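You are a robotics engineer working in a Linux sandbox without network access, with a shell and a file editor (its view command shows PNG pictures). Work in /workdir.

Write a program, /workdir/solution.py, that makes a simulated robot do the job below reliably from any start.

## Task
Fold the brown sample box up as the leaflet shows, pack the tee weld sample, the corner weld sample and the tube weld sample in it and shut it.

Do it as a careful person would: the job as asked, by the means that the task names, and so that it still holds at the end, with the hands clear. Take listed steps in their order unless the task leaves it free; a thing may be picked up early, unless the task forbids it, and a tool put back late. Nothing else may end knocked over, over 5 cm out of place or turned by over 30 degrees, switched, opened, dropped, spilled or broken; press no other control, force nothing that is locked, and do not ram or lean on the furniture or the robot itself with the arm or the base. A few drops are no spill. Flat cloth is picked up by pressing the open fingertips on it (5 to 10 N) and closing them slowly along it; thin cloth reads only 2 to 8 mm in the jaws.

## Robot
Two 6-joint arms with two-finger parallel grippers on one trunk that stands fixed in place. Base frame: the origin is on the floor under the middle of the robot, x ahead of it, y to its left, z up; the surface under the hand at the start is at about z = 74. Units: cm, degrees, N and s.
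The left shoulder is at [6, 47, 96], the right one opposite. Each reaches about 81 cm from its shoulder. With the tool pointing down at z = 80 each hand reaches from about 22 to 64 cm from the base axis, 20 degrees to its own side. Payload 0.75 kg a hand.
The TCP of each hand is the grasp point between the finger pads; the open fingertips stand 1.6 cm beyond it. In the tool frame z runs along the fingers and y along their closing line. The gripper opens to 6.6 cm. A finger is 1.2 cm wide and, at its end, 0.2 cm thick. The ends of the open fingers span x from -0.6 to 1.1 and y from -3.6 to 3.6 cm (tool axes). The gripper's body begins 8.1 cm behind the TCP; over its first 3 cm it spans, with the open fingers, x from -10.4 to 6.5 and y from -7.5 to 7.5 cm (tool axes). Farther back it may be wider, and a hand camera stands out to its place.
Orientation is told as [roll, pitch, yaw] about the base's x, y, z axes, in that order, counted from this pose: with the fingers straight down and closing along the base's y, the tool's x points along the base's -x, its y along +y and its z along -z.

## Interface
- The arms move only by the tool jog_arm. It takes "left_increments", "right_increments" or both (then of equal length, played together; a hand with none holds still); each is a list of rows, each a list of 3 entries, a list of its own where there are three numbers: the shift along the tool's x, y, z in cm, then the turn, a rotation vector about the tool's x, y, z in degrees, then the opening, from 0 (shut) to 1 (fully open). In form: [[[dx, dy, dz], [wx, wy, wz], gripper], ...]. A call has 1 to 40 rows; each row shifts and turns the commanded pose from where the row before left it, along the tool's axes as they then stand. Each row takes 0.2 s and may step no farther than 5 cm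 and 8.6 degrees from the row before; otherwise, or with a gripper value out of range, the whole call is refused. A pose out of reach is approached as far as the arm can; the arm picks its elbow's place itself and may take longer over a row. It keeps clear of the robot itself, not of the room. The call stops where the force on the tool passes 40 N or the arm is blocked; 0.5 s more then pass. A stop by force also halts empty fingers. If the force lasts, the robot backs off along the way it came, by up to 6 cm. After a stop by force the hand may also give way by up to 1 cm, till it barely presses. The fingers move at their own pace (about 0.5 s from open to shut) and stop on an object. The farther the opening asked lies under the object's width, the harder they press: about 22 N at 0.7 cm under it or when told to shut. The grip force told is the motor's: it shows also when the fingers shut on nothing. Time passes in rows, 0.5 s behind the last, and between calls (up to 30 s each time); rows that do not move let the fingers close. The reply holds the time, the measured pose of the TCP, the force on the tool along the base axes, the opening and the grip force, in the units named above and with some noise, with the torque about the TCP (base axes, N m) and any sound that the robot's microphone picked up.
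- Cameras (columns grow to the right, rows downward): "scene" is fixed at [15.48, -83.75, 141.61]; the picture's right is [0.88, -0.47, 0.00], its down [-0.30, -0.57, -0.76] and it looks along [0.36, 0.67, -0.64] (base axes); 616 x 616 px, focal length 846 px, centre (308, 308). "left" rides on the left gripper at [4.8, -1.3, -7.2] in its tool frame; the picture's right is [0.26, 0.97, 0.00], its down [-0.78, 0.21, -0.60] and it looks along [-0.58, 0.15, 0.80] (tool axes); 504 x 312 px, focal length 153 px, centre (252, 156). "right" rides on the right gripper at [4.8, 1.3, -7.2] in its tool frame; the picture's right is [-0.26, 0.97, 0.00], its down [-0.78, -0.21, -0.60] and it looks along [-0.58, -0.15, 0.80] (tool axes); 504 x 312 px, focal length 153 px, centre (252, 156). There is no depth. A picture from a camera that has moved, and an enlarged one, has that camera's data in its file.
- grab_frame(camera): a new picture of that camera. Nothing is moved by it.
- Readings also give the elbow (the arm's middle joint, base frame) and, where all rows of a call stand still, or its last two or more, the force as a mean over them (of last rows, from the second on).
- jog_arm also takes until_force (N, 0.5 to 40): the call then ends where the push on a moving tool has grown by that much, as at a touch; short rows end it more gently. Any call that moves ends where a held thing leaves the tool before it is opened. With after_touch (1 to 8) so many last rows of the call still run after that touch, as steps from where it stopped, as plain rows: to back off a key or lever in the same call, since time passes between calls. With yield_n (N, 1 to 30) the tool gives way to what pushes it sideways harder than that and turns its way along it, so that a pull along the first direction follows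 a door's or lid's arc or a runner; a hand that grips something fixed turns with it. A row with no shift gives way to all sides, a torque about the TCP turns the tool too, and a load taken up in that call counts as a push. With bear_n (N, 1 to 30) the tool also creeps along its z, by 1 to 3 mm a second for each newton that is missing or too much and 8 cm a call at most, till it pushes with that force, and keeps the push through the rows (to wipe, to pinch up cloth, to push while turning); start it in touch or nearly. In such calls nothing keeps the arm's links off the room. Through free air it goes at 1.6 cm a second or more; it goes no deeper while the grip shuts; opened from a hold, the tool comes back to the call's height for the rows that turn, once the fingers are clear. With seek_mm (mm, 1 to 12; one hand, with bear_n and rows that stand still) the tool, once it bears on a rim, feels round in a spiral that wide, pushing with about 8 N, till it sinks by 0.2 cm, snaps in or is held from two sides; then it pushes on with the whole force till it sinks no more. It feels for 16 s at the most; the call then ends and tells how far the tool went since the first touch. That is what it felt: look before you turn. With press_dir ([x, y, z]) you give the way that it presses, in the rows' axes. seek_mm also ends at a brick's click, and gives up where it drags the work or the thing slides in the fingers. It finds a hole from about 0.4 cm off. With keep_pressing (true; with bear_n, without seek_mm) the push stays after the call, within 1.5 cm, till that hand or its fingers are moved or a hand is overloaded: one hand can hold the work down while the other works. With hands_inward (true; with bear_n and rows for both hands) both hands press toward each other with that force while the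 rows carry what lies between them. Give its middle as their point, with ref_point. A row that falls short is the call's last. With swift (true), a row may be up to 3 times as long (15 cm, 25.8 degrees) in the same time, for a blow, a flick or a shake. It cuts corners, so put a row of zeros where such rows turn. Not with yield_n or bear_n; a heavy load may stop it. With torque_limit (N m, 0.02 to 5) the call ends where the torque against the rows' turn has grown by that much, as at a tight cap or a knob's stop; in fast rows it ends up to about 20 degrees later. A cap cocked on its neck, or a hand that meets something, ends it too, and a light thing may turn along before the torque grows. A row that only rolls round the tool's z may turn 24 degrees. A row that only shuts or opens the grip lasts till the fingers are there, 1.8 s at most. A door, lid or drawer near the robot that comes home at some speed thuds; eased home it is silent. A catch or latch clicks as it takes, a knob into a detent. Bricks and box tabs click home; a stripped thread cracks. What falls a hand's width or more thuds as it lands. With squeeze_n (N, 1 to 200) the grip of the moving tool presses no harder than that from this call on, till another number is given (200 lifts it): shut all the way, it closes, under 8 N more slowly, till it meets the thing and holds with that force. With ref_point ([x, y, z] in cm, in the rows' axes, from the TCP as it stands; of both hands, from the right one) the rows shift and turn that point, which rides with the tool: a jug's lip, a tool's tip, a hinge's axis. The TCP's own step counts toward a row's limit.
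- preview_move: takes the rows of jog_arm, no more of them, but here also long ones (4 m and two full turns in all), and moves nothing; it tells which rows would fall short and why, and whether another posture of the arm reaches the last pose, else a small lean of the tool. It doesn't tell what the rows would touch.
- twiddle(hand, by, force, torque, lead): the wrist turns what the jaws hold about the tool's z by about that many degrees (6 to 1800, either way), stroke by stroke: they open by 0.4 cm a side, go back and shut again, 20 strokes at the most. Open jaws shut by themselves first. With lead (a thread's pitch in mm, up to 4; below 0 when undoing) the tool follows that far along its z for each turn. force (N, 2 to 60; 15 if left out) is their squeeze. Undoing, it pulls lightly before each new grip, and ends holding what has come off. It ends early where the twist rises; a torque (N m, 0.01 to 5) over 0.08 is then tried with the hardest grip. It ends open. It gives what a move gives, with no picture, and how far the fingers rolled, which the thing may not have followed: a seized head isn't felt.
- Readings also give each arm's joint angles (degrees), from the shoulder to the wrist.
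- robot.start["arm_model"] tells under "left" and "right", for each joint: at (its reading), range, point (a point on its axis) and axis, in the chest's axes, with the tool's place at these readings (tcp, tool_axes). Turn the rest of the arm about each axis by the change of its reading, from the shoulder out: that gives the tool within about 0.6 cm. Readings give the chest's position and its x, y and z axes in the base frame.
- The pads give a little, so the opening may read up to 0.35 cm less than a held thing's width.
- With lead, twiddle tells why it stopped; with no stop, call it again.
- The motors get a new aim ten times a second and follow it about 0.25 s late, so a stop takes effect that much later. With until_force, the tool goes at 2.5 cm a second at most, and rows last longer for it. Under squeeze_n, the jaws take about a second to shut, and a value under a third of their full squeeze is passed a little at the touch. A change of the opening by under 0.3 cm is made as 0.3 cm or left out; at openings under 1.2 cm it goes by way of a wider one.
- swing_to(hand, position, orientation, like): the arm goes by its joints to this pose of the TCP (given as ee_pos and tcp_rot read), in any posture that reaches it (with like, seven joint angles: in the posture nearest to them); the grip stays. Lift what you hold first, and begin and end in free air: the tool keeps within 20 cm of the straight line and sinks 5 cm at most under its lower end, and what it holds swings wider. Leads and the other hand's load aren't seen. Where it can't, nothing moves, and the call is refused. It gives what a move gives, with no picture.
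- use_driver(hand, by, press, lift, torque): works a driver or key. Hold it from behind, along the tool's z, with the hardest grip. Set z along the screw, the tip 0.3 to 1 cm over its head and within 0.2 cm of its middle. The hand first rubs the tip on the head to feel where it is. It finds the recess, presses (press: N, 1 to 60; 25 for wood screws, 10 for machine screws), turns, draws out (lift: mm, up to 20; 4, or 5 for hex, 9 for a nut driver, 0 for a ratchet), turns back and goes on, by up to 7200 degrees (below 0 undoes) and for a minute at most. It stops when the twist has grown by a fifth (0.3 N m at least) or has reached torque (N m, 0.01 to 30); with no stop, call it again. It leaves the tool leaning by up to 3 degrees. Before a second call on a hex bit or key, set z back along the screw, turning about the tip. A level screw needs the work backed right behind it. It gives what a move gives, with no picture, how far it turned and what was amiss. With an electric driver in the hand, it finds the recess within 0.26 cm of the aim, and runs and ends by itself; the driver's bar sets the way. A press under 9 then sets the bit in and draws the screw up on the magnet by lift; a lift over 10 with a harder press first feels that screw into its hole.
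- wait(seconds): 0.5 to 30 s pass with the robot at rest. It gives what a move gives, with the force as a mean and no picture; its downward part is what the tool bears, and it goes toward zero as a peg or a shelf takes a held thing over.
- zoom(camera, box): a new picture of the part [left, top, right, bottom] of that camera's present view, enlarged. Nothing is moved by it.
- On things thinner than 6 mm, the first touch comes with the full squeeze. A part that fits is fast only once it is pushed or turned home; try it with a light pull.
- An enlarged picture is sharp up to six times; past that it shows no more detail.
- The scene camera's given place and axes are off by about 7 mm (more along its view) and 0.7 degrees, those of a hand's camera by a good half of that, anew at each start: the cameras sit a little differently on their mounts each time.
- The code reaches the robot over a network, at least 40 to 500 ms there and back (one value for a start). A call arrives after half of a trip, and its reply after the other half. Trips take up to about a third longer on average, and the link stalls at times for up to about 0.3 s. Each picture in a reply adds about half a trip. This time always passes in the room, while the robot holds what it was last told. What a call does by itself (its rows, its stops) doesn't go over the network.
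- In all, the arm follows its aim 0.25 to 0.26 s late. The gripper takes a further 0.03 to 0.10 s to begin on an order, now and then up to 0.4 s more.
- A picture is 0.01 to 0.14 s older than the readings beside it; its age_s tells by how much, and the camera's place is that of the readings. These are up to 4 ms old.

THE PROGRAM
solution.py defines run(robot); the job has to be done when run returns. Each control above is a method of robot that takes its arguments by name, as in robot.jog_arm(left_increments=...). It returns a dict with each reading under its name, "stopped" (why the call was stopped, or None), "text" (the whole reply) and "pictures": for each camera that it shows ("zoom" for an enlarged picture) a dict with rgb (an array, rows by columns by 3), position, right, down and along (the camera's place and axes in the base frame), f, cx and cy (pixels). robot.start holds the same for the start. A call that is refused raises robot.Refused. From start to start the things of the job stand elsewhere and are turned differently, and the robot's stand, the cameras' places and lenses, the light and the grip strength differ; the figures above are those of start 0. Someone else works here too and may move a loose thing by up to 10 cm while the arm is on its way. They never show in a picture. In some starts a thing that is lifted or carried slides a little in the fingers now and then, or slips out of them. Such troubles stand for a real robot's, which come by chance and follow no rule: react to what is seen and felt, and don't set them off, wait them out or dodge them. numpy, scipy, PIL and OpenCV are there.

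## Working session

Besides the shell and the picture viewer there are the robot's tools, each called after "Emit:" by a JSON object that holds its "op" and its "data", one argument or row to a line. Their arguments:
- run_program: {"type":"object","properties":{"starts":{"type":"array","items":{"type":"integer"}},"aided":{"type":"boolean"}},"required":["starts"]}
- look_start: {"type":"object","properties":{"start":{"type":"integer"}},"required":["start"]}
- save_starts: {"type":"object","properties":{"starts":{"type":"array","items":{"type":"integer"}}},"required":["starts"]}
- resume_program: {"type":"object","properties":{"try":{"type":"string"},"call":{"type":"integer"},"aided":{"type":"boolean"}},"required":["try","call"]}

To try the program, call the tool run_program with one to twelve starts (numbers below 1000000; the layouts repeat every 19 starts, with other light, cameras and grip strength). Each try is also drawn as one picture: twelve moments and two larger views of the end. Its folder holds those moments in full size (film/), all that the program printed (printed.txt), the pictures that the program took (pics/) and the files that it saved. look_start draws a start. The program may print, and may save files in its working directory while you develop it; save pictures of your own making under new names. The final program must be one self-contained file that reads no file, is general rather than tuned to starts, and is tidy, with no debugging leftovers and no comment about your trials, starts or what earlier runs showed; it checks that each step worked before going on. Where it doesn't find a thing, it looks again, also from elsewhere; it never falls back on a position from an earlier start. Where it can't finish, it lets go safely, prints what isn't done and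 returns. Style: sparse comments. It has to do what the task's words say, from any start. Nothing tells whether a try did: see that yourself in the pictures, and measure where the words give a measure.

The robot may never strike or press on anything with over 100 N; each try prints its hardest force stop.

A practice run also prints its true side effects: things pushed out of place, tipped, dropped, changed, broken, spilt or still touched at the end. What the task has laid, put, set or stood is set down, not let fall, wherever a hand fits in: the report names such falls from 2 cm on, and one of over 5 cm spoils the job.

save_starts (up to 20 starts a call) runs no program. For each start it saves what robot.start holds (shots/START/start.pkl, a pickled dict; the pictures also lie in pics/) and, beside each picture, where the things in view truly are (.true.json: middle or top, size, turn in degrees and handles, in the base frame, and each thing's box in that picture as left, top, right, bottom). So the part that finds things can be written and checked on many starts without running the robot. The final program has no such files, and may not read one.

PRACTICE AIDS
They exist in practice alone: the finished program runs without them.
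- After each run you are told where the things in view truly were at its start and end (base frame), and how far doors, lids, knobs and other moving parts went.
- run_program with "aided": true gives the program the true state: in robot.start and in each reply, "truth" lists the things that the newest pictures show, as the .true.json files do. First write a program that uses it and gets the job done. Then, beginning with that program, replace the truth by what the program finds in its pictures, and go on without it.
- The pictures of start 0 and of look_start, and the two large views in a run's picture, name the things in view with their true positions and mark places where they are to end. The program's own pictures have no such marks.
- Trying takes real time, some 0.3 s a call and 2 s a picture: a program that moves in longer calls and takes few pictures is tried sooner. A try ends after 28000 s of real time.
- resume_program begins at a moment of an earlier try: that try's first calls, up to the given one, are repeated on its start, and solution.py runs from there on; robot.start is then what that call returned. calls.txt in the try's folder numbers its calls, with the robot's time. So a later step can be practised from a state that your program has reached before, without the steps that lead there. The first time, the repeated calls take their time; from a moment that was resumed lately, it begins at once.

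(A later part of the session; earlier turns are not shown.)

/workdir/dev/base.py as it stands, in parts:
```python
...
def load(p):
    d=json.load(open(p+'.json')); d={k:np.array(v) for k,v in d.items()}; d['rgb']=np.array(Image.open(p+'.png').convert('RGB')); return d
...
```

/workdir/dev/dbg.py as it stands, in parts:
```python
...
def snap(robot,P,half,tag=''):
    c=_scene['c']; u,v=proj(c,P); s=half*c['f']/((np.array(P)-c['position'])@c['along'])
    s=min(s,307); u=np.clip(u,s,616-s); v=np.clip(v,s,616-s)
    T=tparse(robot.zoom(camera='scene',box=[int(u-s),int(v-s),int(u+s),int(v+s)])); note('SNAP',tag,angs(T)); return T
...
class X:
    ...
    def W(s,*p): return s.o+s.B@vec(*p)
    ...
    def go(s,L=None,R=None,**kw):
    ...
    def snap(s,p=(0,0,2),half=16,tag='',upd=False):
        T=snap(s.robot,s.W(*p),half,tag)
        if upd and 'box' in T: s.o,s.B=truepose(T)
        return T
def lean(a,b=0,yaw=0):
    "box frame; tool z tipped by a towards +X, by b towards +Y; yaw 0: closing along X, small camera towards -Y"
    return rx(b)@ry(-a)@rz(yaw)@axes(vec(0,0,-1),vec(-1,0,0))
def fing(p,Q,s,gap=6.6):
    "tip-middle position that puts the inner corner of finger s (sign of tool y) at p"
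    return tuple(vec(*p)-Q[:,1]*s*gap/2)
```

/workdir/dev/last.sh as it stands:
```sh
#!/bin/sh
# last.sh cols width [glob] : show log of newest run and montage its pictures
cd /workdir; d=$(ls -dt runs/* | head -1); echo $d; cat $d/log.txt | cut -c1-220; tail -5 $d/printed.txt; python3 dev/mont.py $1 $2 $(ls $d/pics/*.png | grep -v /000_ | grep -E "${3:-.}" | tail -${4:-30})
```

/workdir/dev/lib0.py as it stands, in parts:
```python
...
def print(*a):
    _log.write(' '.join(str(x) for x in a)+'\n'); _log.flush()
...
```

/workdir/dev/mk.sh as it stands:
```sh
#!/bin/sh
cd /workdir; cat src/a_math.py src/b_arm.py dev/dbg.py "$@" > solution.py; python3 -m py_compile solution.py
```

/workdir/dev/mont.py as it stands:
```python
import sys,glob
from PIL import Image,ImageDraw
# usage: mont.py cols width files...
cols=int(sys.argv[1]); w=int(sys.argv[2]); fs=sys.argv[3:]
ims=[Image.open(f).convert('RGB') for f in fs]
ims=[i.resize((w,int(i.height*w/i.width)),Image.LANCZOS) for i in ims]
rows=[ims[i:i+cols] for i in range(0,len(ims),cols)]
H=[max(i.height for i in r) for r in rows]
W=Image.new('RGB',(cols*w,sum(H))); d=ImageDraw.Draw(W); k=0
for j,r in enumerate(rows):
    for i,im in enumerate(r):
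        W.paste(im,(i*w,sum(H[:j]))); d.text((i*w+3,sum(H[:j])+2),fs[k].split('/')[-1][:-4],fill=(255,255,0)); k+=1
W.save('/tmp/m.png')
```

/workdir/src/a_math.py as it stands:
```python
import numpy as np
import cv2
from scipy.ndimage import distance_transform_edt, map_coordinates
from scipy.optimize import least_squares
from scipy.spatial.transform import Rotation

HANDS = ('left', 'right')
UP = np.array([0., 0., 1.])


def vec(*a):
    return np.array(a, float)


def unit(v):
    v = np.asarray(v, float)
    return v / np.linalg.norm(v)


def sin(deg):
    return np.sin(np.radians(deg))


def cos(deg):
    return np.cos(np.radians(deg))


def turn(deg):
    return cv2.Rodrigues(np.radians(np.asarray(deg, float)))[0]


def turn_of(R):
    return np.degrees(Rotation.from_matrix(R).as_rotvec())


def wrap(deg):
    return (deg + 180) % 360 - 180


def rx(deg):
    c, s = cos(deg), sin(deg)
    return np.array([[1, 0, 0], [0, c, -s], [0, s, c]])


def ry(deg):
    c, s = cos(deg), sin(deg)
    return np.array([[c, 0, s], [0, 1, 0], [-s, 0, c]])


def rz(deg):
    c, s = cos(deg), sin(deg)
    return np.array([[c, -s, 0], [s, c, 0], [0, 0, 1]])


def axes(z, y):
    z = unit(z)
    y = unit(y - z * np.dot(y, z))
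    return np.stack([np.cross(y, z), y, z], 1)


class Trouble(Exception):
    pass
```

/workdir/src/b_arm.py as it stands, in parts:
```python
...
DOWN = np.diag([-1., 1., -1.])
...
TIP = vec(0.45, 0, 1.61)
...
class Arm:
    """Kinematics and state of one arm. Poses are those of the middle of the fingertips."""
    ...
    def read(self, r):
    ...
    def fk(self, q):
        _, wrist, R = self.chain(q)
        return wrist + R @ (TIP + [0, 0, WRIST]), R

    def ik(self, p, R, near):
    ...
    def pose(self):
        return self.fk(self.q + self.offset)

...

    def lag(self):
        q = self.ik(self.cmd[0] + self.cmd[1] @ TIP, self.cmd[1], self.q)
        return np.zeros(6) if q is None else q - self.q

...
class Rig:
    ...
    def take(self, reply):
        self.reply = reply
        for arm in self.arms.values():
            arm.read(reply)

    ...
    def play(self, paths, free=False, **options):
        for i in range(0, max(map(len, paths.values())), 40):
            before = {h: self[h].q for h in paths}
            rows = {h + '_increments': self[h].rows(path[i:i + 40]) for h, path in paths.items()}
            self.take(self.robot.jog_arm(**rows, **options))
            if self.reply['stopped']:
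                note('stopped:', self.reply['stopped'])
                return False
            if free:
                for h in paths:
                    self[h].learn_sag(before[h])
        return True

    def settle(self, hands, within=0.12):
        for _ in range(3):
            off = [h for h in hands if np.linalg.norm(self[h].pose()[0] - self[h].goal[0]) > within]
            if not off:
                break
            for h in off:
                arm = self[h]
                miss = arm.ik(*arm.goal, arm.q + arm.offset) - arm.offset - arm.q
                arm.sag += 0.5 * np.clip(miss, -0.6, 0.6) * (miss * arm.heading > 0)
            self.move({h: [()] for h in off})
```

Emit:
{"op": "run_program", "data": {
  "starts": [16],
  "aided": true
}}

```text
start 16: the program ran to its end; ended at 27 s after 24 calls; force stops 0; side effects: lab box is still touched; picture: runs/012_start16/film.png
truly, at the start (base frame, cm): brown sample box middle [34.3, 2.6, 74.1], turned -97.0 degrees; tee weld sample middle [59.3, 14.1, 75.0], turned 152.0 degrees; brown sample box inside top [34.4, 2.6, 74.3], turned -97.0 degrees; corner weld sample middle [28.6, 19.8, 75.0], turned -7.0 degrees; tube weld sample middle [36.2, -28.5, 75.0], turned 78.0 degrees; brown sample box right side middle [33.0, -8.4, 74.1], turned to 0.0 degrees (shut 90.0, open 0.0); brown sample box right back ear middle [40.5, -9.3, 74.1], turned to 0.0 degrees (shut 90.0, open 0.0); brown sample box right front ear middle [25.3, -7.5, 74.1], turned to -0.0 degrees (shut 90.0, open 0.0); brown sample box right lid wing middle [48.0, -9.2, 74.1], turned to 0.0 degrees (shut 90.0, open 0.0); brown sample box back wall middle [41.8, 1.7, 74.1], turned to -0.0 degrees (shut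 90.0, open 0.0); brown sample box front wall middle [26.7, 3.5, 74.1], turned to -0.0 degrees (shut 90.0, open 0.0); brown sample box wall top middle [24.4, 3.7, 74.1], turned to -0.0 degrees (shut 90.0, open 0.0); brown sample box inner wall middle [22.2, 4.0, 74.1], turned to -0.0 degrees (shut 90.0, open 0.0); brown sample box lid middle [48.9, 0.9, 74.1], turned to -0.0 degrees (shut 90.0, open 0.0); brown sample box left front ear middle [27.8, 14.5, 74.1], turned to -0.0 degrees (shut 90.0, open 0.0); brown sample box left side middle [35.5, 13.6, 74.1], turned to 0.0 degrees (shut 90.0, open 0.0)
truly, at the end (base frame, cm): brown sample box middle [34.8, 2.0, 74.1], turned -96.0 degrees; tee weld sample middle [59.3, 14.1, 75.0], turned 152.0 degrees; brown sample box inside top [35.0, 2.0, 74.3], turned -96.0 degrees; corner weld sample middle [28.6, 19.8, 75.0], turned -7.0 degrees; tube weld sample middle [36.2, -28.5, 75.0], turned 78.0 degrees; brown sample box right side middle [33.6, -9.0, 74.2], turned to 0.3 degrees (shut 90.0, open 0.0); brown sample box back wall middle [42.4, 1.2, 74.1], turned to 0.1 degrees (shut 90.0, open 0.0); brown sample box right back ear middle [41.1, -9.8, 74.2], turned to 0.1 degrees (shut 90.0, open 0.0); brown sample box front wall middle [27.2, 2.9, 74.1], turned to -0.0 degrees (shut 90.0, open 0.0); brown sample box right front ear middle [25.9, -8.2, 74.2], turned to 0.0 degrees (shut 90.0, open 0.0); brown sample box left side middle [36.0, 13.1, 74.2], turned to 0.1 degrees (shut 90.0, open 0.0); brown sample box wall top middle [25.0, 3.1, 74.2], turned to -0.0 degrees (shut 90.0, open 0.0); brown sample box left back ear middle [43.5, 12.2, 74.2], turned to 0.1 degrees (shut 90.0, open 0.0); brown sample box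 left front ear middle [28.3, 13.9, 74.2], turned to 0.0 degrees (shut 90.0, open 0.0); brown sample box inner wall middle [22.7, 3.4, 74.2], turned to -0.0 degrees (shut 90.0, open 0.0); brown sample box lid middle [49.4, 0.4, 74.2], turned to 0.0 degrees (shut 90.0, open 0.0)
truly, parts that move: brown sample box right side turns from 90 (shut) to 0 (open) degrees: 0 at the start, 0 to 0.3 on the way, 0.3 at the end; brown sample box right back ear turns from 90 (shut) to 0 (open) degrees: 0 at the start, 0 to 0.1 on the way, 0.1 at the end; brown sample box right front ear turns from 90 (shut) to 0 (open) degrees: -0 at the start, -0 to -0 on the way, 0 at the end; brown sample box right lid wing turns from 90 (shut) to 0 (open) degrees: 0 at the start, 0 to 0 on the way, 0 at the end; brown sample box back wall turns from 90 (shut) to 0 (open) degrees: -0 at the start, -0 to 0.1 on the way, 0.1 at the end; brown sample box front wall turns from 90 (shut) to 0 (open) degrees: -0 at the start, -0 to -0 on the way, -0 at the end; brown sample box wall top turns from 90 (shut) to 0 (open) degrees: -0 at the start, -0 to -0 on the way, -0 at the end; brown sample box inner wall turns from 90 (shut) to 0 (open) degrees: -0 at the start, -0 to -0 on the way, -0 at the end
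```

```bash
cd /workdir && dev/last.sh 5 300 . 15
```

```text
runs/012_start16
   l [ 1.7  -0.    5.93] want [ 2. -0.  6.] F [-6.98 -7.55  2.6 ] g 0.0 r [10.98  0.21  7.97] want [11. -0.  8.] F [-1.68  0.61  3.6 ] g 6.61 
   l [-1.01 -0.16  1.87] want [-1. -0.  2.] F [1.77 2.12 3.8 ] g 0.0 
   l [-0.52  0.45  0.31] want [-1.  -0.  -0.7] F [-7.58 -9.33 15.4 ] g 0.0 
SNAP start  box=[34.7, 2.1, 74.1] yaw -96.0 tilt 0
   r [10.42 -0.02  2.17] want [10.51  0.    2.35] F [-2.12  0.06  3.1 ] g 6.61 
   r [10.44  0.25  1.07] want [10.51  0.    0.86] F [-0.99 -0.11  3.8 ] g 6.61 
SNAP down  box=[34.7, 2.0, 74.1] yaw -96.0 tilt 0
   r [10.83  0.06  0.83] want [10.51  0.    0.86] F [2.79 0.21 2.7 ] g 4.68 
SNAP push  box=[34.7, 2.0, 74.1] yaw -96.0 tilt 0
   r [10.44 -0.04  1.47] want [10.5  -0.    1.24] F [ 1.97 -1.39 -3.8 ] g 2.91 
SNAP 5  box=[34.8, 2.0, 74.1] yaw -96.0 tilt 0
   r [10.34  0.05  1.77] want [10.45  0.    1.58] F [-2.37  2.25 -4.9 ] g 0.62 
SNAP 10  box=[34.8, 2.0, 74.1] yaw -96.0 tilt 0
   r [10.34 -0.01  2.31] want [10.28 -0.    2.24] F [ 0.76  1.29 -6.9 ] g 0.0 
SNAP 20  box=[34.8, 2.0, 74.1] yaw -96.0 tilt 0
   r [ 9.99 -0.07  2.93] want [9.99 0.   2.85] F [-2.47  2.24 -5.4 ] g 0.0 
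SNAP 30  box=[34.8, 2.0, 74.1] yaw -96.0 tilt 0
   r [ 9.58 -0.04  3.55] want [ 9.37 -0.    3.66] F [ 0.36  0.34 -6.  ] g 0.0 
SNAP 45  box=[34.8, 2.0, 74.1] yaw -96.0 tilt 0
   r [ 9.82 -0.04  2.03] want [9.67 0.   1.93] F [-1.66  0.42  3.7 ] g 0.0 
SNAP pinch  box=[34.8, 2.0, 74.1] yaw -96.0 tilt 0
```

View /tmp/m.png

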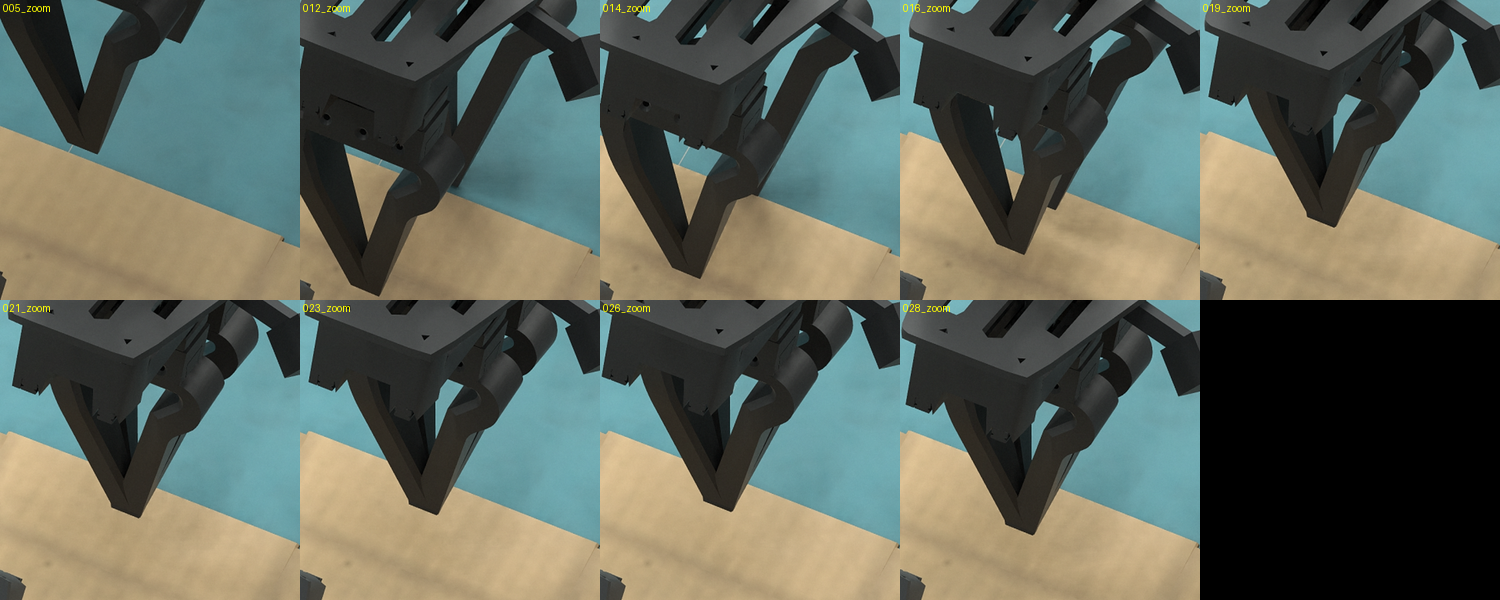

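```bash
cd /workdir && cat > dev/e9.py <<'EOF'
def run(robot):
    x=X(robot,16)
    x.go(L=((-8,0,12),lean(35),0),R=((11,0,6),lean(-4),5.4/6.6),free=True,step=3)
    I=lambda X_,z,phi,gap,g=None: (fing((X_,0,z),lean(phi),1,gap),lean(phi),(gap if g is None else g)/6.6)
    x.go(R=I(8.2,1.5,-4,5.4),free=True); x.rig.settle(['right'])
    x.go(R=I(8.2,0.1,-4,5.4),step=.3)
    x.snap((11,0,1),5,'down')
    x.go(R=[I(8.2,-0.3,-4,4.3)]*4)
    x.snap((11,0,1),5,'push')
    way=[]
    for a in (5,10,20,30,40):
        d=vec(9.15+3.9*cos(a)-8.5,0,3.9*sin(a)-0.3); phi=np.degrees(np.arctan2(d[2],d[0])); g=np.linalg.norm(d)
        way.append(I(8.3,-0.3,phi,g,g-.35))
    x.go(R=way,spin=4)
    T=x.snap((11,0,2),5,'40')
    robot.wait(seconds=3)
    T=x.snap((11,0,2),5,'40')
    x.go(R=(None,None,1),rest=3)
    T=x.snap((11,0,2),5,'open')
    x.go(R=((9,0,9),)); x.snap()
EOF
dev/mk.sh dev/e9.py
```

```text
(no output)
```

Emit:
{"op": "run_program", "data": {
  "starts": [16],
  "aided": true
}}

```text
start 16: the program ran to its end; ended at 18 s after 14 calls; force stops 0; side effects: none; picture: runs/013_start16/film.png
truly, at the start (base frame, cm): brown sample box middle [34.3, 2.6, 74.1], turned -97.0 degrees; tee weld sample middle [59.3, 14.1, 75.0], turned 152.0 degrees; brown sample box inside top [34.4, 2.6, 74.3], turned -97.0 degrees; corner weld sample middle [28.6, 19.8, 75.0], turned -7.0 degrees; tube weld sample middle [36.2, -28.5, 75.0], turned 78.0 degrees; brown sample box right side middle [33.0, -8.4, 74.1], turned to 0.0 degrees (shut 90.0, open 0.0); brown sample box right back ear middle [40.5, -9.3, 74.1], turned to 0.0 degrees (shut 90.0, open 0.0); brown sample box right front ear middle [25.3, -7.5, 74.1], turned to -0.0 degrees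 (shut 90.0, open 0.0); brown sample box right lid wing middle [48.0, -9.2, 74.1], turned to 0.0 degrees (shut 90.0, open 0.0); brown sample box back wall middle [41.8, 1.7, 74.1], turned to -0.0 degrees (shut 90.0, open 0.0); brown sample box front wall middle [26.7, 3.5, 74.1], turned to -0.0 degrees (shut 90.0, open 0.0); brown sample box wall top middle [24.4, 3.7, 74.1], turned to -0.0 degrees (shut 90.0, open 0.0); brown sample box inner wall middle [22.2, 4.0, 74.1], turned to -0.0 degrees (shut 90.0, open 0.0); brown sample box lid middle [48.9, 0.9, 74.1], turned to -0.0 degrees (shut 90.0, open 0.0); brown sample box left front ear middle [27.8, 14.5, 74.1], turned to -0.0 degrees (shut 90.0, open 0.0); brown sample box left side middle [35.5, 13.6, 74.1], turned to 0.0 degrees (shut 90.0, open 0.0)
truly, at the end (base frame, cm): brown sample box middle [34.8, 4.0, 74.1], turned -98.0 degrees; tee weld sample middle [59.3, 14.1, 75.0], turned 152.0 degrees; brown sample box inside top [35.0, 4.0, 74.3], turned -98.0 degrees; corner weld sample middle [28.6, 19.8, 75.0], turned -7.0 degrees; tube weld sample middle [36.2, -28.5, 75.0], turned 78.0 degrees; brown sample box right side middle [33.3, -7.0, 74.2], turned to 0.8 degrees (shut 90.0, open 0.0); brown sample box right back ear middle [40.8, -8.0, 74.2], turned to 0.5 degrees (shut 90.0, open 0.0); brown sample box right front ear middle [25.7, -6.0, 74.2], turned to 0.8 degrees (shut 90.0, open 0.0); brown sample box left side middle [36.2, 15.0, 74.2], turned to 0.0 degrees (shut 90.0, open 0.0); brown sample box left front ear middle [28.6, 16.0, 74.2], turned to 0.6 degrees (shut 90.0, open 0.0); brown sample box left back ear middle [43.7, 14.0, 74.2], turned to 0.4 degrees (shut 90.0, open 0.0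); brown sample box back wall middle [42.3, 3.0, 74.2], turned to 0.0 degrees (shut 90.0, open 0.0); brown sample box front wall middle [27.2, 5.0, 74.2], turned to 0.5 degrees (shut 90.0, open 0.0); brown sample box wall top middle [25.0, 5.3, 74.2], turned to -0.0 degrees (shut 90.0, open 0.0); brown sample box right lid wing middle [48.3, -8.0, 74.2], turned to 0.0 degrees (shut 90.0, open 0.0); brown sample box inner wall middle [22.7, 5.6, 74.2], turned to 0.0 degrees (shut 90.0, open 0.0)
truly, parts that move: brown sample box right side turns from 90 (shut) to 0 (open) degrees: 0 at the start, 0 to 0.8 on the way, 0.8 at the end; brown sample box right back ear turns from 90 (shut) to 0 (open) degrees: 0 at the start, 0 to 0.5 on the way, 0.5 at the end; brown sample box right front ear turns from 90 (shut) to 0 (open) degrees: -0 at the start, -0 to 0.8 on the way, 0.8 at the end; brown sample box right lid wing turns from 90 (shut) to 0 (open) degrees: 0 at the start, 0 to 0 on the way, 0 at the end; brown sample box back wall turns from 90 (shut) to 0 (open) degrees: -0 at the start, -0 to 0.1 on the way, 0 at the end; brown sample box front wall turns from 90 (shut) to 0 (open) degrees: -0 at the start, -0 to 0.5 on the way, 0.5 at the end; brown sample box wall top turns from 90 (shut) to 0 (open) degrees: -0 at the start, -0 to -0 on the way, -0 at the end; brown sample box inner wall turns from 90 (shut) to 0 (open) degrees: -0 at the start, -0 to -0 on the way, 0 at the end
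```

```bash
cd /workdir && dev/last.sh 3 400 . 15
```

```text
runs/013_start16
   l [-8.1  -0.16 12.01] want [-8.  0. 12.] F [0.92 1.62 3.  ] g 0.0 r [11.09 -0.02  5.68] want [11. -0.  6.] F [ 1.92 -0.08  2.8 ] g 5.4 
   r [10.87  0.01  1.28] want [10.89 -0.    1.31] F [-2.55  0.31  3.4 ] g 5.4 
   r [10.91 -0.    0.31] want [10.89 -0.   -0.09] F [ 5.89 -3.04 11.1 ] g 5.43 
SNAP down  box=[34.3, 2.6, 74.1] yaw -97.0 tilt 0
   r [10.73  0.15  0.24] want [10.34  0.   -0.45] F [ 21.65 -11.39  19.1 ] g 4.48 
SNAP push  box=[34.5, 2.9, 74.1] yaw -97.0 tilt 0
   r [9.6  0.43 1.47] want [10.12  0.    0.8 ] F [14.14 -6.52  8.8 ] g 3.81 
SNAP 40 rs=1 box=[34.6, 3.3, 74.1] yaw -97.0 tilt 0
SNAP 40 rs=1 box=[34.6, 3.3, 74.1] yaw -97.0 tilt 0
   r [9.9  0.53 2.13] want [10.12  0.    0.8 ] F [14.52 -4.56 17.7 ] g 6.41 
SNAP open rs=1 lfe=1 rfe=1 box=[34.9, 4.0, 74.1] yaw -97.0 tilt 0
   r [8.98 0.08 8.31] want [ 9. -0.  9.] F [ 3.37 -2.13 -4.2 ] g 6.61 
SNAP  rs=1 lfe=1 rfe=1 box=[34.8, 4.0, 74.1] yaw -98.0 tilt 0
```

View /tmp/m.png

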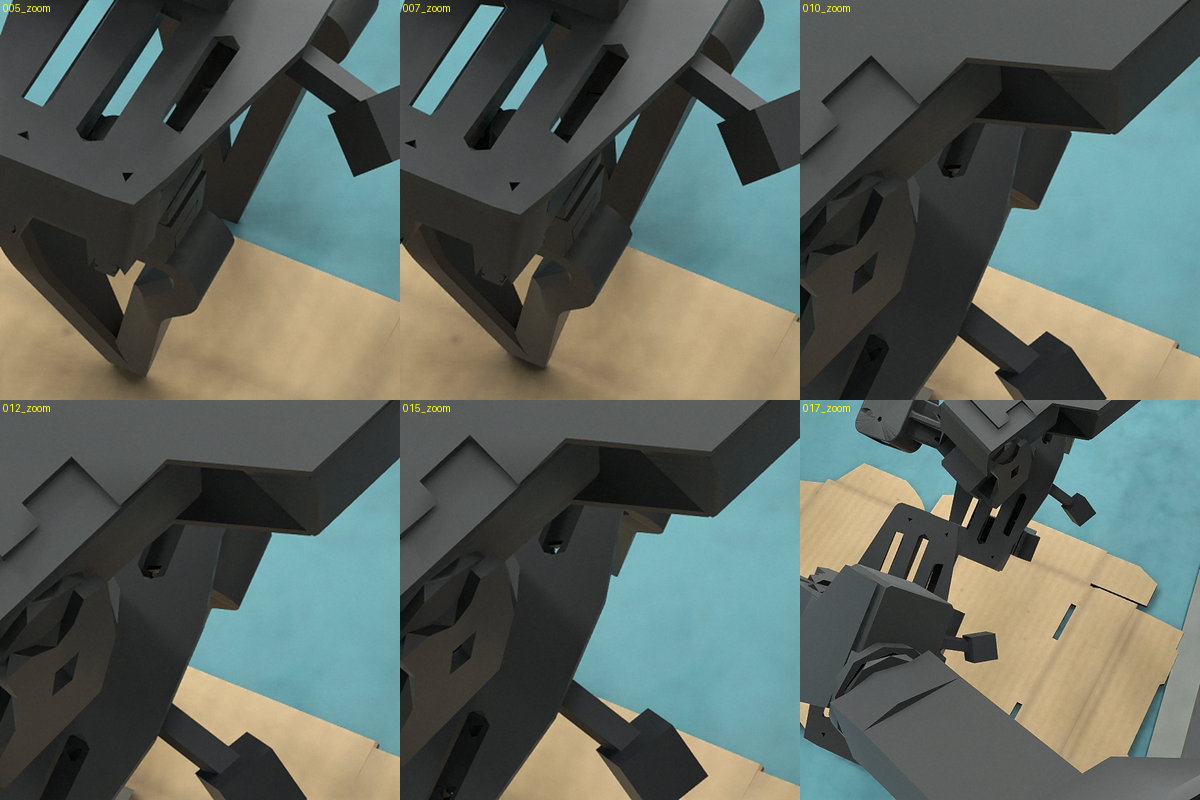

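```bash
cd /workdir && cat > dev/e10.py <<'EOF'
def run(robot):
    x=X(robot,16); rng=np.random.default_rng(0); D=[]
    def rec(tag):
        for h in HANDS:
            a=x.rig[h]; D.append((h,tag,a.q.copy(),a.lag(),a.force.copy(),vec(*x.rig.reply[h+'_ft_torque']),a.heading.copy(),a.offset,a.shoulder))
    for i in range(24):
        r=lambda s: rng.uniform(-s,s)
        x.go(L=((-14+r(4),r(6),9+r(3)),lean(25+r(12),r(15),r(25)),0),R=((14+r(4),r(6),9+r(3)),lean(-25+r(12),r(15),r(25)),0),step=3,rest=1); rec('free')
    for Y in (-4,0,4):
        x.go(L=((-17,Y,2),lean(25)),R=((17,Y,2),lean(-25)),step=3); rec('free')
        for z in (0.5,-0.3,-0.7,-1.2):
            x.go(L=((-17,Y,z),),R=((17,Y,z),),step=.5,rest=1); rec('table')
        for d in ((.5,0),(-.5,0),(0,.5),(0,-.5)):
            x.go(L=((-17+d[0],Y+d[1],-1.2),),R=((17+d[0],Y+d[1],-1.2),),step=.5,rest=1); rec('table')
        x.go(L=((-17,Y,2),),R=((17,Y,2),)); rec('free')
    pickle.dump(D,open('stiff.pkl','wb'))
EOF
dev/mk.sh dev/e10.py
```

```text
(no output)
```

Emit:
{"op": "run_program", "data": {
  "starts": [16],
  "aided": true
}}

```text
start 16: the program ran to its end; ended at 83 s after 54 calls; force stops 1, the hardest at 57 N; side effects: none; picture: runs/014_start16/film.png
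truly, at the start (base frame, cm): brown sample box middle [34.3, 2.6, 74.1], turned -97.0 degrees; tee weld sample middle [59.3, 14.1, 75.0], turned 152.0 degrees; brown sample box inside top [34.4, 2.6, 74.3], turned -97.0 degrees; corner weld sample middle [28.6, 19.8, 75.0], turned -7.0 degrees; tube weld sample middle [36.2, -28.5, 75.0], turned 78.0 degrees; brown sample box right side middle [33.0, -8.4, 74.1], turned to 0.0 degrees (shut 90.0, open 0.0); brown sample box right back ear middle [40.5, -9.3, 74.1], turned to 0.0 degrees (shut 90.0, open 0.0); brown sample box right front ear middle [25.3, -7.5, 74.1], turned to -0.0 degrees (shut 90.0, open 0.0); brown sample box right lid wing middle [48.0, -9.2, 74.1], turned to 0.0 degrees (shut 90.0, open 0.0); brown sample box back wall middle [41.8, 1.7, 74.1], turned to -0.0 degrees (shut 90.0, open 0.0); brown sample box front wall middle [26.7, 3.5, 74.1], turned to -0.0 degrees (shut 90.0, open 0.0); brown sample box wall top middle [24.4, 3.7, 74.1], turned to -0.0 degrees (shut 90.0, open 0.0); brown sample box inner wall middle [22.2, 4.0, 74.1], turned to -0.0 degrees (shut 90.0, open 0.0); brown sample box lid middle [48.9, 0.9, 74.1], turned to -0.0 degrees (shut 90.0, open 0.0); brown sample box left front ear middle [27.8, 14.5, 74.1], turned to -0.0 degrees (shut 90.0, open 0.0); brown sample box left side middle [35.5, 13.6, 74.1], turned to 0.0 degrees (shut 90.0, open 0.0)
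truly, at the end (base frame, cm): brown sample box middle [34.3, 2.6, 74.1], turned -97.0 degrees; tee weld sample middle [59.3, 14.1, 75.0], turned 152.0 degrees; brown sample box inside top [34.4, 2.6, 74.3], turned -97.0 degrees; corner weld sample middle [28.0, 19.8, 75.0], turned -6.0 degrees; tube weld sample middle [36.2, -28.5, 75.0], turned 78.0 degrees; brown sample box left back ear middle [43.0, 12.7, 74.1], turned to 0.0 degrees (shut 90.0, open 0.0); brown sample box right back ear middle [40.5, -9.3, 74.1], turned to 0.0 degrees (shut 90.0, open 0.0); brown sample box left side middle [35.5, 13.6, 74.1], turned to 0.0 degrees (shut 90.0, open 0.0); brown sample box right side middle [33.0, -8.4, 74.1], turned to 0.0 degrees (shut 90.0, open 0.0); brown sample box left lid wing middle [50.3, 10.9, 74.1], turned to 0.0 degrees (shut 90.0, open 0.0); brown sample box right lid wing middle [48.0, -9.2, 74.1], turned to 0.0 degrees (shut 90.0, open 0.0); brown sample box left front ear middle [27.8, 14.5, 74.1], turned to -0.0 degrees (shut 90.0, open 0.0); brown sample box right front ear middle [25.3, -7.5, 74.1], turned to -0.0 degrees (shut 90.0, open 0.0); brown sample box back wall middle [41.8, 1.7, 74.1], turned to -0.0 degrees (shut 90.0, open 0.0); brown sample box lid middle [48.9, 0.9, 74.1], turned to -0.0 degrees (shut 90.0, open 0.0); brown sample box front wall middle [26.7, 3.5, 74.1], turned to -0.0 degrees (shut 90.0, open 0.0)
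truly, parts that move: brown sample box right side turns from 90 (shut) to 0 (open) degrees: 0 at the start, 0 to 0 on the way, 0 at the end; brown sample box right back ear turns from 90 (shut) to 0 (open) degrees: 0 at the start, 0 to 0 on the way, 0 at the end; brown sample box right front ear turns from 90 (shut) to 0 (open) degrees: -0 at the start, -0 to -0 on the way, -0 at the end; brown sample box right lid wing turns from 90 (shut) to 0 (open) degrees: 0 at the start, 0 to 0 on the way, 0 at the end; brown sample box back wall turns from 90 (shut) to 0 (open) degrees: -0 at the start, -0 to -0 on the way, -0 at the end; brown sample box front wall turns from 90 (shut) to 0 (open) degrees: -0 at the start, -0 to -0 on the way, -0 at the end; brown sample box wall top turns from 90 (shut) to 0 (open) degrees: -0 at the start, -0 to -0 on the way, -0 at the end; brown sample box inner wall turns from 90 (shut) to 0 (open) degrees: -0 at the start, -0 to -0 on the way, -0 at the end
```

```bash
cd /workdir && cat > dev/lib.py <<'EOF'
import sys,os,glob,pickle,json
def note(*a): print(*a)
for _f in sorted(glob.glob('/workdir/src/*.py')): exec(compile(open(_f).read(),_f,'exec'))
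np.set_printoptions(precision=2,suppress=True,linewidth=200)
def start(n): return pickle.load(open(f'/workdir/shots/{n}/start.pkl','rb'))
def newest(): return max(glob.glob('/workdir/runs/*'),key=os.path.getmtime)
EOF
cat > dev/t10.py <<'EOF'
exec(open('/workdir/dev/lib.py').read())
D=pickle.load(open(newest()+'/stiff.pkl','rb')); S=start(16)
for h in HANDS:
    a=Arm(h,S); T=[];L=[];tags=[];H=[]
    for hh,tag,q,lag,F,M,head,off,sh in D:
        if hh!=h: continue
        p,R=a.fk(q); p=p-R@TIP; tau=[]
        for j in range(6):
            e=np.zeros(6); e[j]=.01; p2,R2=a.fk(q+e); p2=p2-R2@TIP
            tau.append(((p2-p)/100@F+np.radians(turn_of(R2@R.T))@M)/np.radians(.01))
        T.append(tau);L.append(np.radians(lag));tags.append(tag);H.append(head)
    T=np.array(T);L=np.array(L);H=np.array(H);fr=np.array(tags)=='free'
    for j in range(6):
        c=np.polyfit(L[:,j],T[:,j],1); print(h,j,'k',-c[0].round(1),'c',c[1].round(2),'res',np.std(T[:,j]-np.polyval(c,L[:,j])).round(3),'tau free +',np.mean(T[fr&(H[:,j]>.99),j]).round(2),np.std(T[fr&(H[:,j]>.99),j]).round(2),'-',np.mean(T[fr&(H[:,j]<-.99),j]).round(2),np.std(T[fr&(H[:,j]<-.99),j]).round(2),'lag+',np.degrees(np.mean(L[fr&(H[:,j]>.99),j])).round(2),np.degrees(np.std(L[fr&(H[:,j]>.99),j])).round(2),'lag-',np.degrees(np.mean(L[fr&(H[:,j]<-.99),j])).round(2))
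EOF
python3 dev/t10.py; tail -12 runs/$(ls -t runs|head -1)/log.txt
```

```text
left 0 k 10.3 c -0.19 res 0.642 tau free + -0.46 0.69 - 0.24 0.47 lag+ 0.16 0.28 lag- -0.27
left 1 k 12.5 c 0.32 res 1.228 tau free + -0.15 0.78 - 1.32 1.04 lag+ 0.64 0.76 lag- -0.37
left 2 k 153.7 c -0.07 res 1.294 tau free + -2.13 0.66 - 2.58 0.45 lag+ 0.65 0.22 lag- -0.55
left 3 k -1.3 c 0.15 res 0.331 tau free + 0.15 0.31 - 0.05 0.34 lag+ 0.07 0.53 lag- -0.17
left 4 k 3.4 c 0.3 res 1.258 tau free + 0.58 1.16 - -0.38 1.37 lag+ -0.47 0.63 lag- -0.49
left 5 k 1.7 c 0.02 res 0.064 tau free + -0.06 0.04 - 0.06 0.04 lag+ 0.39 0.5 lag- -0.16
right 0 k 19.0 c 0.16 res 0.552 tau free + -0.36 0.43 - 0.47 0.43 lag+ 0.16 0.17 lag- -0.05
right 1 k 25.7 c 0.54 res 1.523 tau free + -0.19 0.77 - 1.58 1.02 lag+ 0.72 0.79 lag- -0.21
right 2 k 177.7 c -0.13 res 1.583 tau free + -1.66 1.29 - 2.42 0.85 lag+ 0.45 0.25 lag- -0.5
right 3 k -1.3 c -0.13 res 0.258 tau free + -0.04 0.19 - -0.15 0.18 lag+ 0.16 0.42 lag- 0.33
right 4 k 7.8 c 0.26 res 1.134 tau free + 0.7 1.0 - -0.43 1.21 lag+ -0.43 1.0 lag- -0.11
right 5 k 0.9 c -0.0 res 0.06 tau free + -0.05 0.05 - 0.06 0.06 lag+ -0.03 0.77 lag- -0.45
   l [-17.11  -0.43   0.1 ] want [-17.   -0.5  -1.2] F [ 1.87  8.17 -5.8 ] g 0.0 r [17.08 -0.53  0.23] want [17.  -0.5 -1.2] F [-5.12  5.95 -6.  ] g 0.0 stops so far: 1, the hardest at 57 N
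   l [-17.19  -0.     3.18] want [-17.  -0.   2.] F [ 0.03 -2.01 -6.4 ] g 0.0 r [17.04  0.03  3.46] want [17.  0.  2.] F [ 0.01 -2.72 -6.4 ] g 0.0 stops so far: 1, the hardest at 57 N
   l [-17.38   3.89   3.15] want [-17.   4.   2.] F [-2.51 -7.94  2.4 ] g 0.0 r [17.16  3.93  3.25] want [17.  4.  2.] F [ 5.15 -6.25  2.8 ] g 0.0 stops so far: 1, the hardest at 57 N
   l [-17.17   4.     1.8 ] want [-17.    4.    0.5] F [-2.01 -5.27  4.3 ] g 0.0 r [17.04  3.89  1.7 ] want [17.   4.   0.5] F [ 4.54 -4.41  4.6 ] g 0.0 stops so far: 1, the hardest at 57 N
   l [-17.13   3.86   0.81] want [-17.    4.   -0.3] F [-3.3  -7.13  4.1 ] g 0.0 r [17.08  3.9   0.96] want [17.   4.  -0.3] F [ 4.45 -4.52  5.  ] g 0.0 stops so far: 1, the hardest at 57 N
   l [-17.08   3.88   0.42] want [-17.    4.   -0.7] F [-3.53 -7.76  4.6 ] g 0.0 r [17.05  3.96  0.63] want [17.   4.  -0.7] F [ 3.01 -2.57  4.4 ] g 0.0 stops so far: 1, the hardest at 57 N
   l [-17.07   3.87  -0.04] want [-17.    4.   -1.2] F [-3.55 -9.37  6.  ] g 0.0 r [17.09  3.93  0.21] want [17.   4.  -1.2] F [ 7.09 -5.62 10.5 ] g 0.03 stops so far: 1, the hardest at 57 N
   l [-16.66   3.95   0.02] want [-16.5   4.   -1.2] F [-4.   -8.92  4.3 ] g 0.0 r [17.47  3.92  0.2 ] want [17.5  4.  -1.2] F [-7.46  5.28 -6.5 ] g 0.0 stops so far: 1, the hardest at 57 N
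   l [-17.48   3.85  -0.06] want [-17.5   4.   -1.2] F [ 4.39  9.06 -6.1 ] g 0.0 r [17.36  4.07  0.21] want [16.5  4.  -1.2] F [ 19.05 -13.3   16.  ] g 0.06 stops so far: 1, the hardest at 57 N
   l [-17.1    4.39   0.06] want [-17.    4.5  -1.2] F [-4.33 -7.85  4.  ] g 0.0 r [17.3   4.1   0.21] want [17.   4.5 -1.2] F [  8.66 -10.48  10.5 ] g 0.03 stops so far: 1, the hardest at 57 N
   l [-17.26   3.51  -0.  ] want [-17.    3.5  -1.2] F [-0.07  4.12 -4.8 ] g 0.0 r [17.26  3.64  0.2 ] want [17.   3.5 -1.2] F [-5.79  5.67 -5.5 ] g 0.0 stops so far: 1, the hardest at 57 N
   l [-17.13   3.78   3.01] want [-17.   4.   2.] F [ 0.7  -2.54 -6.1 ] g 0.0 r [17.24  3.85  3.17] want [17.  4.  2.] F [ 1.38  0.26 -6.5 ] g 0.0 stops so far: 1, the hardest at 57 N
```

```bash
cd /workdir && grep -n stopped runs/014_start16/log.txt; sed -i 's/if hh!=h: continue/if hh!=h or len(T)>=int(sys.argv[1]): continue/' dev/t10.py && cat >> dev/t10.py <<'EOF'
    if len(sys.argv)>2:
        for t,l in zip(T,L): print(t,np.degrees(l))
EOF
python3 dev/t10.py 24 v | cut -c1-150 | head -40
```

```text
29:stopped: stopped in row 2 (right hand): the force on the tool passed its limit at 57 N (the readings are from after the stop); the commanded pose is now the measured one
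30:   l [-16.83  -3.94   0.02] want [-17.   -4.   -1.2] F [-1.88 -0.32  4.  ] g 0.0 r [16.59 -3.89  0.33] want [17.  -4.  -1.2] F [-0.7  -0.08 -0.2 ] g 0.0 stopped in row 2 (right hand): the force on the tool passed its limit at 57 N (the readings are from after the stop); the commanded pose is now the measured one
left 0 k 35.5 c -0.09 res 0.727 tau free + -0.38 0.8 - 0.24 0.47 lag+ 0.29 0.14 lag- -0.27
left 1 k 44.6 c 0.13 res 0.659 tau free + -0.13 0.75 - 0.81 0.65 lag+ 0.35 0.18 lag- -0.91
left 2 k 234.2 c 0.66 res 1.075 tau free + -2.2 0.64 - 2.62 0.47 lag+ 0.6 0.18 lag- -0.39
left 3 k -10.4 c 0.05 res 0.319 tau free + 0.05 0.32 - 0.08 0.33 lag+ 0.28 0.32 lag- -0.13
left 4 k -128.8 c 0.7 res 1.3 tau free + 0.54 1.31 - -0.43 1.42 lag+ -0.12 0.23 lag- -0.45
left 5 k 4.6 c 0.01 res 0.063 tau free + -0.06 0.04 - 0.07 0.03 lag+ 0.33 0.47 lag- -0.38
[-0.13 -1.34 -1.21 -0.12 -0.25 -0.07] [ 0.42  0.63  0.82 -0.51 -0.97  0.59]
[ 0.51  0.37 -2.6  -0.07 -1.61 -0.07] [-0.26 -0.86  0.72 -0.36 -0.35  0.8 ]
[-1.17 -0.51  2.03  0.3   1.24 -0.02] [ 0.36  0.15 -0.54  0.26  0.26 -0.25]
[-0.3   0.78  2.89  0.41  1.61  0.06] [-0.25  0.42 -0.9   0.49  0.07 -0.23]
[ 0.12  0.35 -2.82 -0.32 -1.63 -0.06] [ 0.17 -1.    0.55  0.47 -0.54 -0.31]
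[ 0.21 -1.31 -1.35 -0.18 -0.17  0.08] [ 0.27  0.71  0.34 -0.08 -0.41 -0.18]
[-1.11  0.83  3.42  0.32  1.86  0.04] [ 0.09  0.1  -0.74  0.98  0.24 -1.23]
[-1.13 -0.24  2.33  0.42  1.57 -0.06] [ 0.19  0.22 -0.47  0.24  0.06 -0.21]
[ 0.64  0.68 -2.72 -0.74 -1.85 -0.16] [ 0.35 -1.24  0.81  0.19 -0.63  0.32]
[ 0.89  0.54 -2.72  0.05 -1.78  0.05] [-0.22 -1.11  0.54  0.59 -0.28 -0.69]
[ 0.45  0.13 -2.54 -0.32 -1.66  0.09] [ 0.13 -0.32  0.32 -0.02 -0.21 -0.22]
[ 0.15 -1.33 -1.33  0.   -0.37  0.12] [-0.25  0.44  0.39  0.45 -0.31 -0.74]
[-0.97  0.01  2.63  0.5   1.47 -0.02] [ 0.17  0.48 -0.45  0.07 -0.46  0.15]
[0.13 2.47 1.73 0.32 0.06 0.05] [-0.48 -0.79 -0.37  0.13  0.01 -0.68]
[-1.15 -0.01  2.53  0.47  1.41 -0.07] [ 0.31  0.29 -0.18 -0.41 -0.11  0.8 ]
[ 0.93  1.21 -1.67 -0.09 -1.14  0.06] [-0.18 -0.75  0.84  0.2  -0.49 -0.32]
[-1.55  0.28  2.85  0.45  1.67  0.14] [ 0.38  0.11 -0.08 -0.15 -0.14 -0.41]
[0.06 0.64 3.09 0.38 1.82 0.03] [-0.35  0.23 -0.1   0.24 -0.54 -0.16]
[ 0.58  0.16 -3.03 -0.4  -1.32 -0.02] [ 0.6  -0.77  0.63 -0.61 -0.19  1.13]
[-0.57  0.43  2.1   0.26  1.07  0.05] [ 0.47  0.17  0.02 -0.3  -0.05  0.19]
[-0.96  0.04  2.97  0.23  1.81 -0.03] [ 0.09  0.32 -0.58  0.28 -0.32 -0.06]
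[-0.43  0.29  2.89  0.11  1.62 -0.09] [-0.17  0.38 -0.25 -0.06 -0.37  0.64]
[ 0.27  0.85 -1.83 -0.08 -1.54  0.08] [ 0.34 -0.69  0.58  0.01 -0.41 -0.  ]
[ 0.94  0.7  -2.56 -0.28 -1.61  0.13] [ 0.3  -0.96  0.71 -0.29 -0.33 -0.12]
right 0 k 80.0 c -0.06 res 0.489 tau free + -0.39 0.43 - 0.5 0.4 lag+ 0.15 0.17 lag- -0.29
right 1 k 59.8 c 0.35 res 0.923 tau free + -0.2 0.76 - 1.25 0.92 lag+ 0.39 0.17 lag- -0.71
right 2 k 228.6 c 0.46 res 1.309 tau free + -1.72 1.33 - 2.43 0.94 lag+ 0.44 0.26 lag- -0.4
right 3 k -5.5 c -0.07 res 0.172 tau free + -0.05 0.19 - -0.09 0.16 lag+ 0.12 0.42 lag- -0.16
right 4 k -38.8 c 0.19 res 1.288 tau free + 0.74 1.12 - -0.47 1.27 lag+ 0.17 0.25 lag- -0.08
right 5 k 4.9 c -0.01 res 0.064 tau free + -0.06 0.05 - 0.06 0.06 lag+ 0.33 0.44 lag- -0.48
[ 0.21 -1.69 -1.55  0.04 -0.39  0.02] [-0.35  0.    0.72  0.1  -0.07 -0.33]
[-0.06 -1.56 -1.69  0.19 -0.29 -0.01] [-0.27  0.45  0.45 -0.37  0.17  0.22]
[ 0.14  2.8   1.88 -0.21  0.26 -0.07] [-0.29 -0.55 -0.46  0.41  0.09 -0.24]
[1.01 0.89 3.57 0.03 1.92 0.14] [-0.36  0.46 -0.38 -0.1   0.19 -0.36]
```

```bash
cd /workdir && cat > dev/t10.py <<'EOF'
exec(open('/workdir/dev/lib.py').read())
D=pickle.load(open((sys.argv[2] if len(sys.argv)>2 else newest())+'/stiff.pkl','rb')); S=start(16)
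for h in HANDS:
    a=Arm(h,S); A=[];b=[]
    for hh,tag,q,lag,F,M,head,off,sh in [d for d in D if d[0]==h][:int(sys.argv[1])]:
        p,R=a.fk(q); p=p-R@TIP; J=[]
        for j in range(6):
            e=np.zeros(6); e[j]=.01; p2,R2=a.fk(q+e); p2=p2-R2@TIP
            J.append((p2-p)/100/np.radians(.01))
        P=-np.linalg.pinv(np.array(J))
        A.append(np.c_[P*np.radians(lag),P[:,1:3]]); b.append(F)
    A=np.concatenate(A)[:,[0,1,2,3,4,6,7]];b=np.concatenate(b); c=np.linalg.lstsq(A,b,rcond=None)[0]; print(h,c,np.std(A@c-b),np.std(b))
EOF
python3 dev/t10.py 28; sed -n 25,29p runs/014_start16/log.txt | cut -c1-170
```

```text
left [ 61.72 128.86 253.53 252.02  90.68   0.1   -0.69] 2.2631460006090354 5.391784293578586
right [125.77 152.26 260.42 288.41 210.93  -0.1   -0.68] 2.57741043117011 6.931905084937037
   l [-16.82  -3.86   2.11] want [-17.  -4.   2.] F [1.83 0.71 3.6 ] g 0.0 r [16.94 -3.96  2.18] want [17. -4.  2.] F [-0.96  0.49  2.8 ] g 0.0 
   l [-16.94  -3.87   0.65] want [-17.   -4.    0.5] F [-1.23 -2.46  4.3 ] g 0.0 r [16.92 -4.01  0.54] want [17.  -4.   0.5] F [ 5.02 -2.54  3.6 ] g 0.0 
   l [-16.85  -3.92   0.  ] want [-17.   -4.   -0.3] F [-4.16 -5.82 11.5 ] g 0.0 r [16.93 -4.    0.11] want [17.  -4.  -0.3] F [15.37 -9.3  17.5 ] g 0.0 
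   l [-16.86  -3.9   -0.02] want [-17.   -4.   -0.7] F [-4.4  -4.64 16.8 ] g 0.0 r [16.92 -3.97  0.1 ] want [17.  -4.  -0.7] F [22.99 -8.22 30.5 ] g 0.0 
stopped: stopped in row 2 (right hand): the force on the tool passed its limit at 57 N (the readings are from after the stop); the commanded pose is now the measured one
```

```bash
cd /workdir && python3 - <<'EOF'
import re
s=open('src/b_arm.py').read()
s=s.replace("""                note('stopped:', self.reply['stopped'])
                return False
""","""                note('stopped:', self.reply['stopped'])
                for h in paths:
                    self[h].resume()
                return False
""")
s=s.replace("""    def lag(self):
""","""    def resume(self):
        self.cmd, self.goal, self.heading = self.told, self.pose(), np.zeros(6)

    def lag(self):
""")
s=s.replace("""    def settle(self""","""    def swing(self, hand, p, R):
        arm = self[hand]
        q = arm.ik(p, R, arm.q + arm.offset)
        if q is None:
            raise Trouble('the %s hand cannot reach %s' % (hand, np.round(p)))
        P, Q = arm.fk(q - arm.offset)
        P, s = P - Q @ TIP, -arm.side
        rpy = Rotation.from_matrix(Q @ DOWN.T).as_euler('xyz', degrees=True)
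        self.take(self.robot.swing_to(hand=hand, position=P.tolist(), orientation=rpy.tolist(),
                                      like=[s * q[0], q[1], 0., q[2], s * q[3], q[4], s * q[5]]))
        arm.resume()
        if not self.reply['stopped']:
            arm.cmd, arm.goal = (P, Q), (p, R)

    def settle(self""")
open('src/b_arm.py','w').write(s)
EOF
cat > dev/e10.py <<'EOF'
def run(robot):
    x=X(robot,16); rng=np.random.default_rng(0); D=[]
    def rec(tag):
        for h in HANDS:
            a=x.rig[h]; D.append((h,tag,a.q.copy(),a.lag(),a.force.copy(),vec(*x.rig.reply[h+'_ft_torque']),a.heading.copy(),a.offset,a.shoulder))
    x.rig.swing('left',x.W(-14,0,16),x.B@lean(20)); note(x.rig.reply['text'],x.rig['left'].lag())
    x.rig.swing('right',x.W(14,0,16),x.B@lean(-20)); note(x.rig.reply['text'],x.rig['right'].lag())
    for i in range(20):
        r=lambda s: rng.uniform(-s,s)
        x.go(L=((-14+r(4),r(6),9+r(3)),lean(25+r(12),r(15),r(25)),0),R=((14+r(4),r(6),9+r(3)),lean(-25+r(12),r(15),r(25)),0),step=3,rest=2); rec('free')
    for Y,a in ((1,25),(5,40)):
        x.go(L=((-16,Y,2),lean(a)),R=((16,Y,2),lean(-a)),step=3); rec('free')
        for z in (0.5,-0.2,-0.5):
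            x.go(L=((-16,Y,z),),R=((16,Y,z),),step=.5,rest=2); rec('table')
        for d in ((.3,0),(-.3,0),(0,.4),(0,-.4)):
            x.go(L=((-16+d[0],Y+d[1],-.5),),R=((16+d[0],Y+d[1],-.5),),step=.5,rest=2); rec('table')
        x.go(L=((-16,Y,2),),R=((16,Y,2),)); rec('free')
    pickle.dump(D,open('stiff.pkl','wb'))
EOF
dev/mk.sh dev/e10.py
```

```text
(no output)
```

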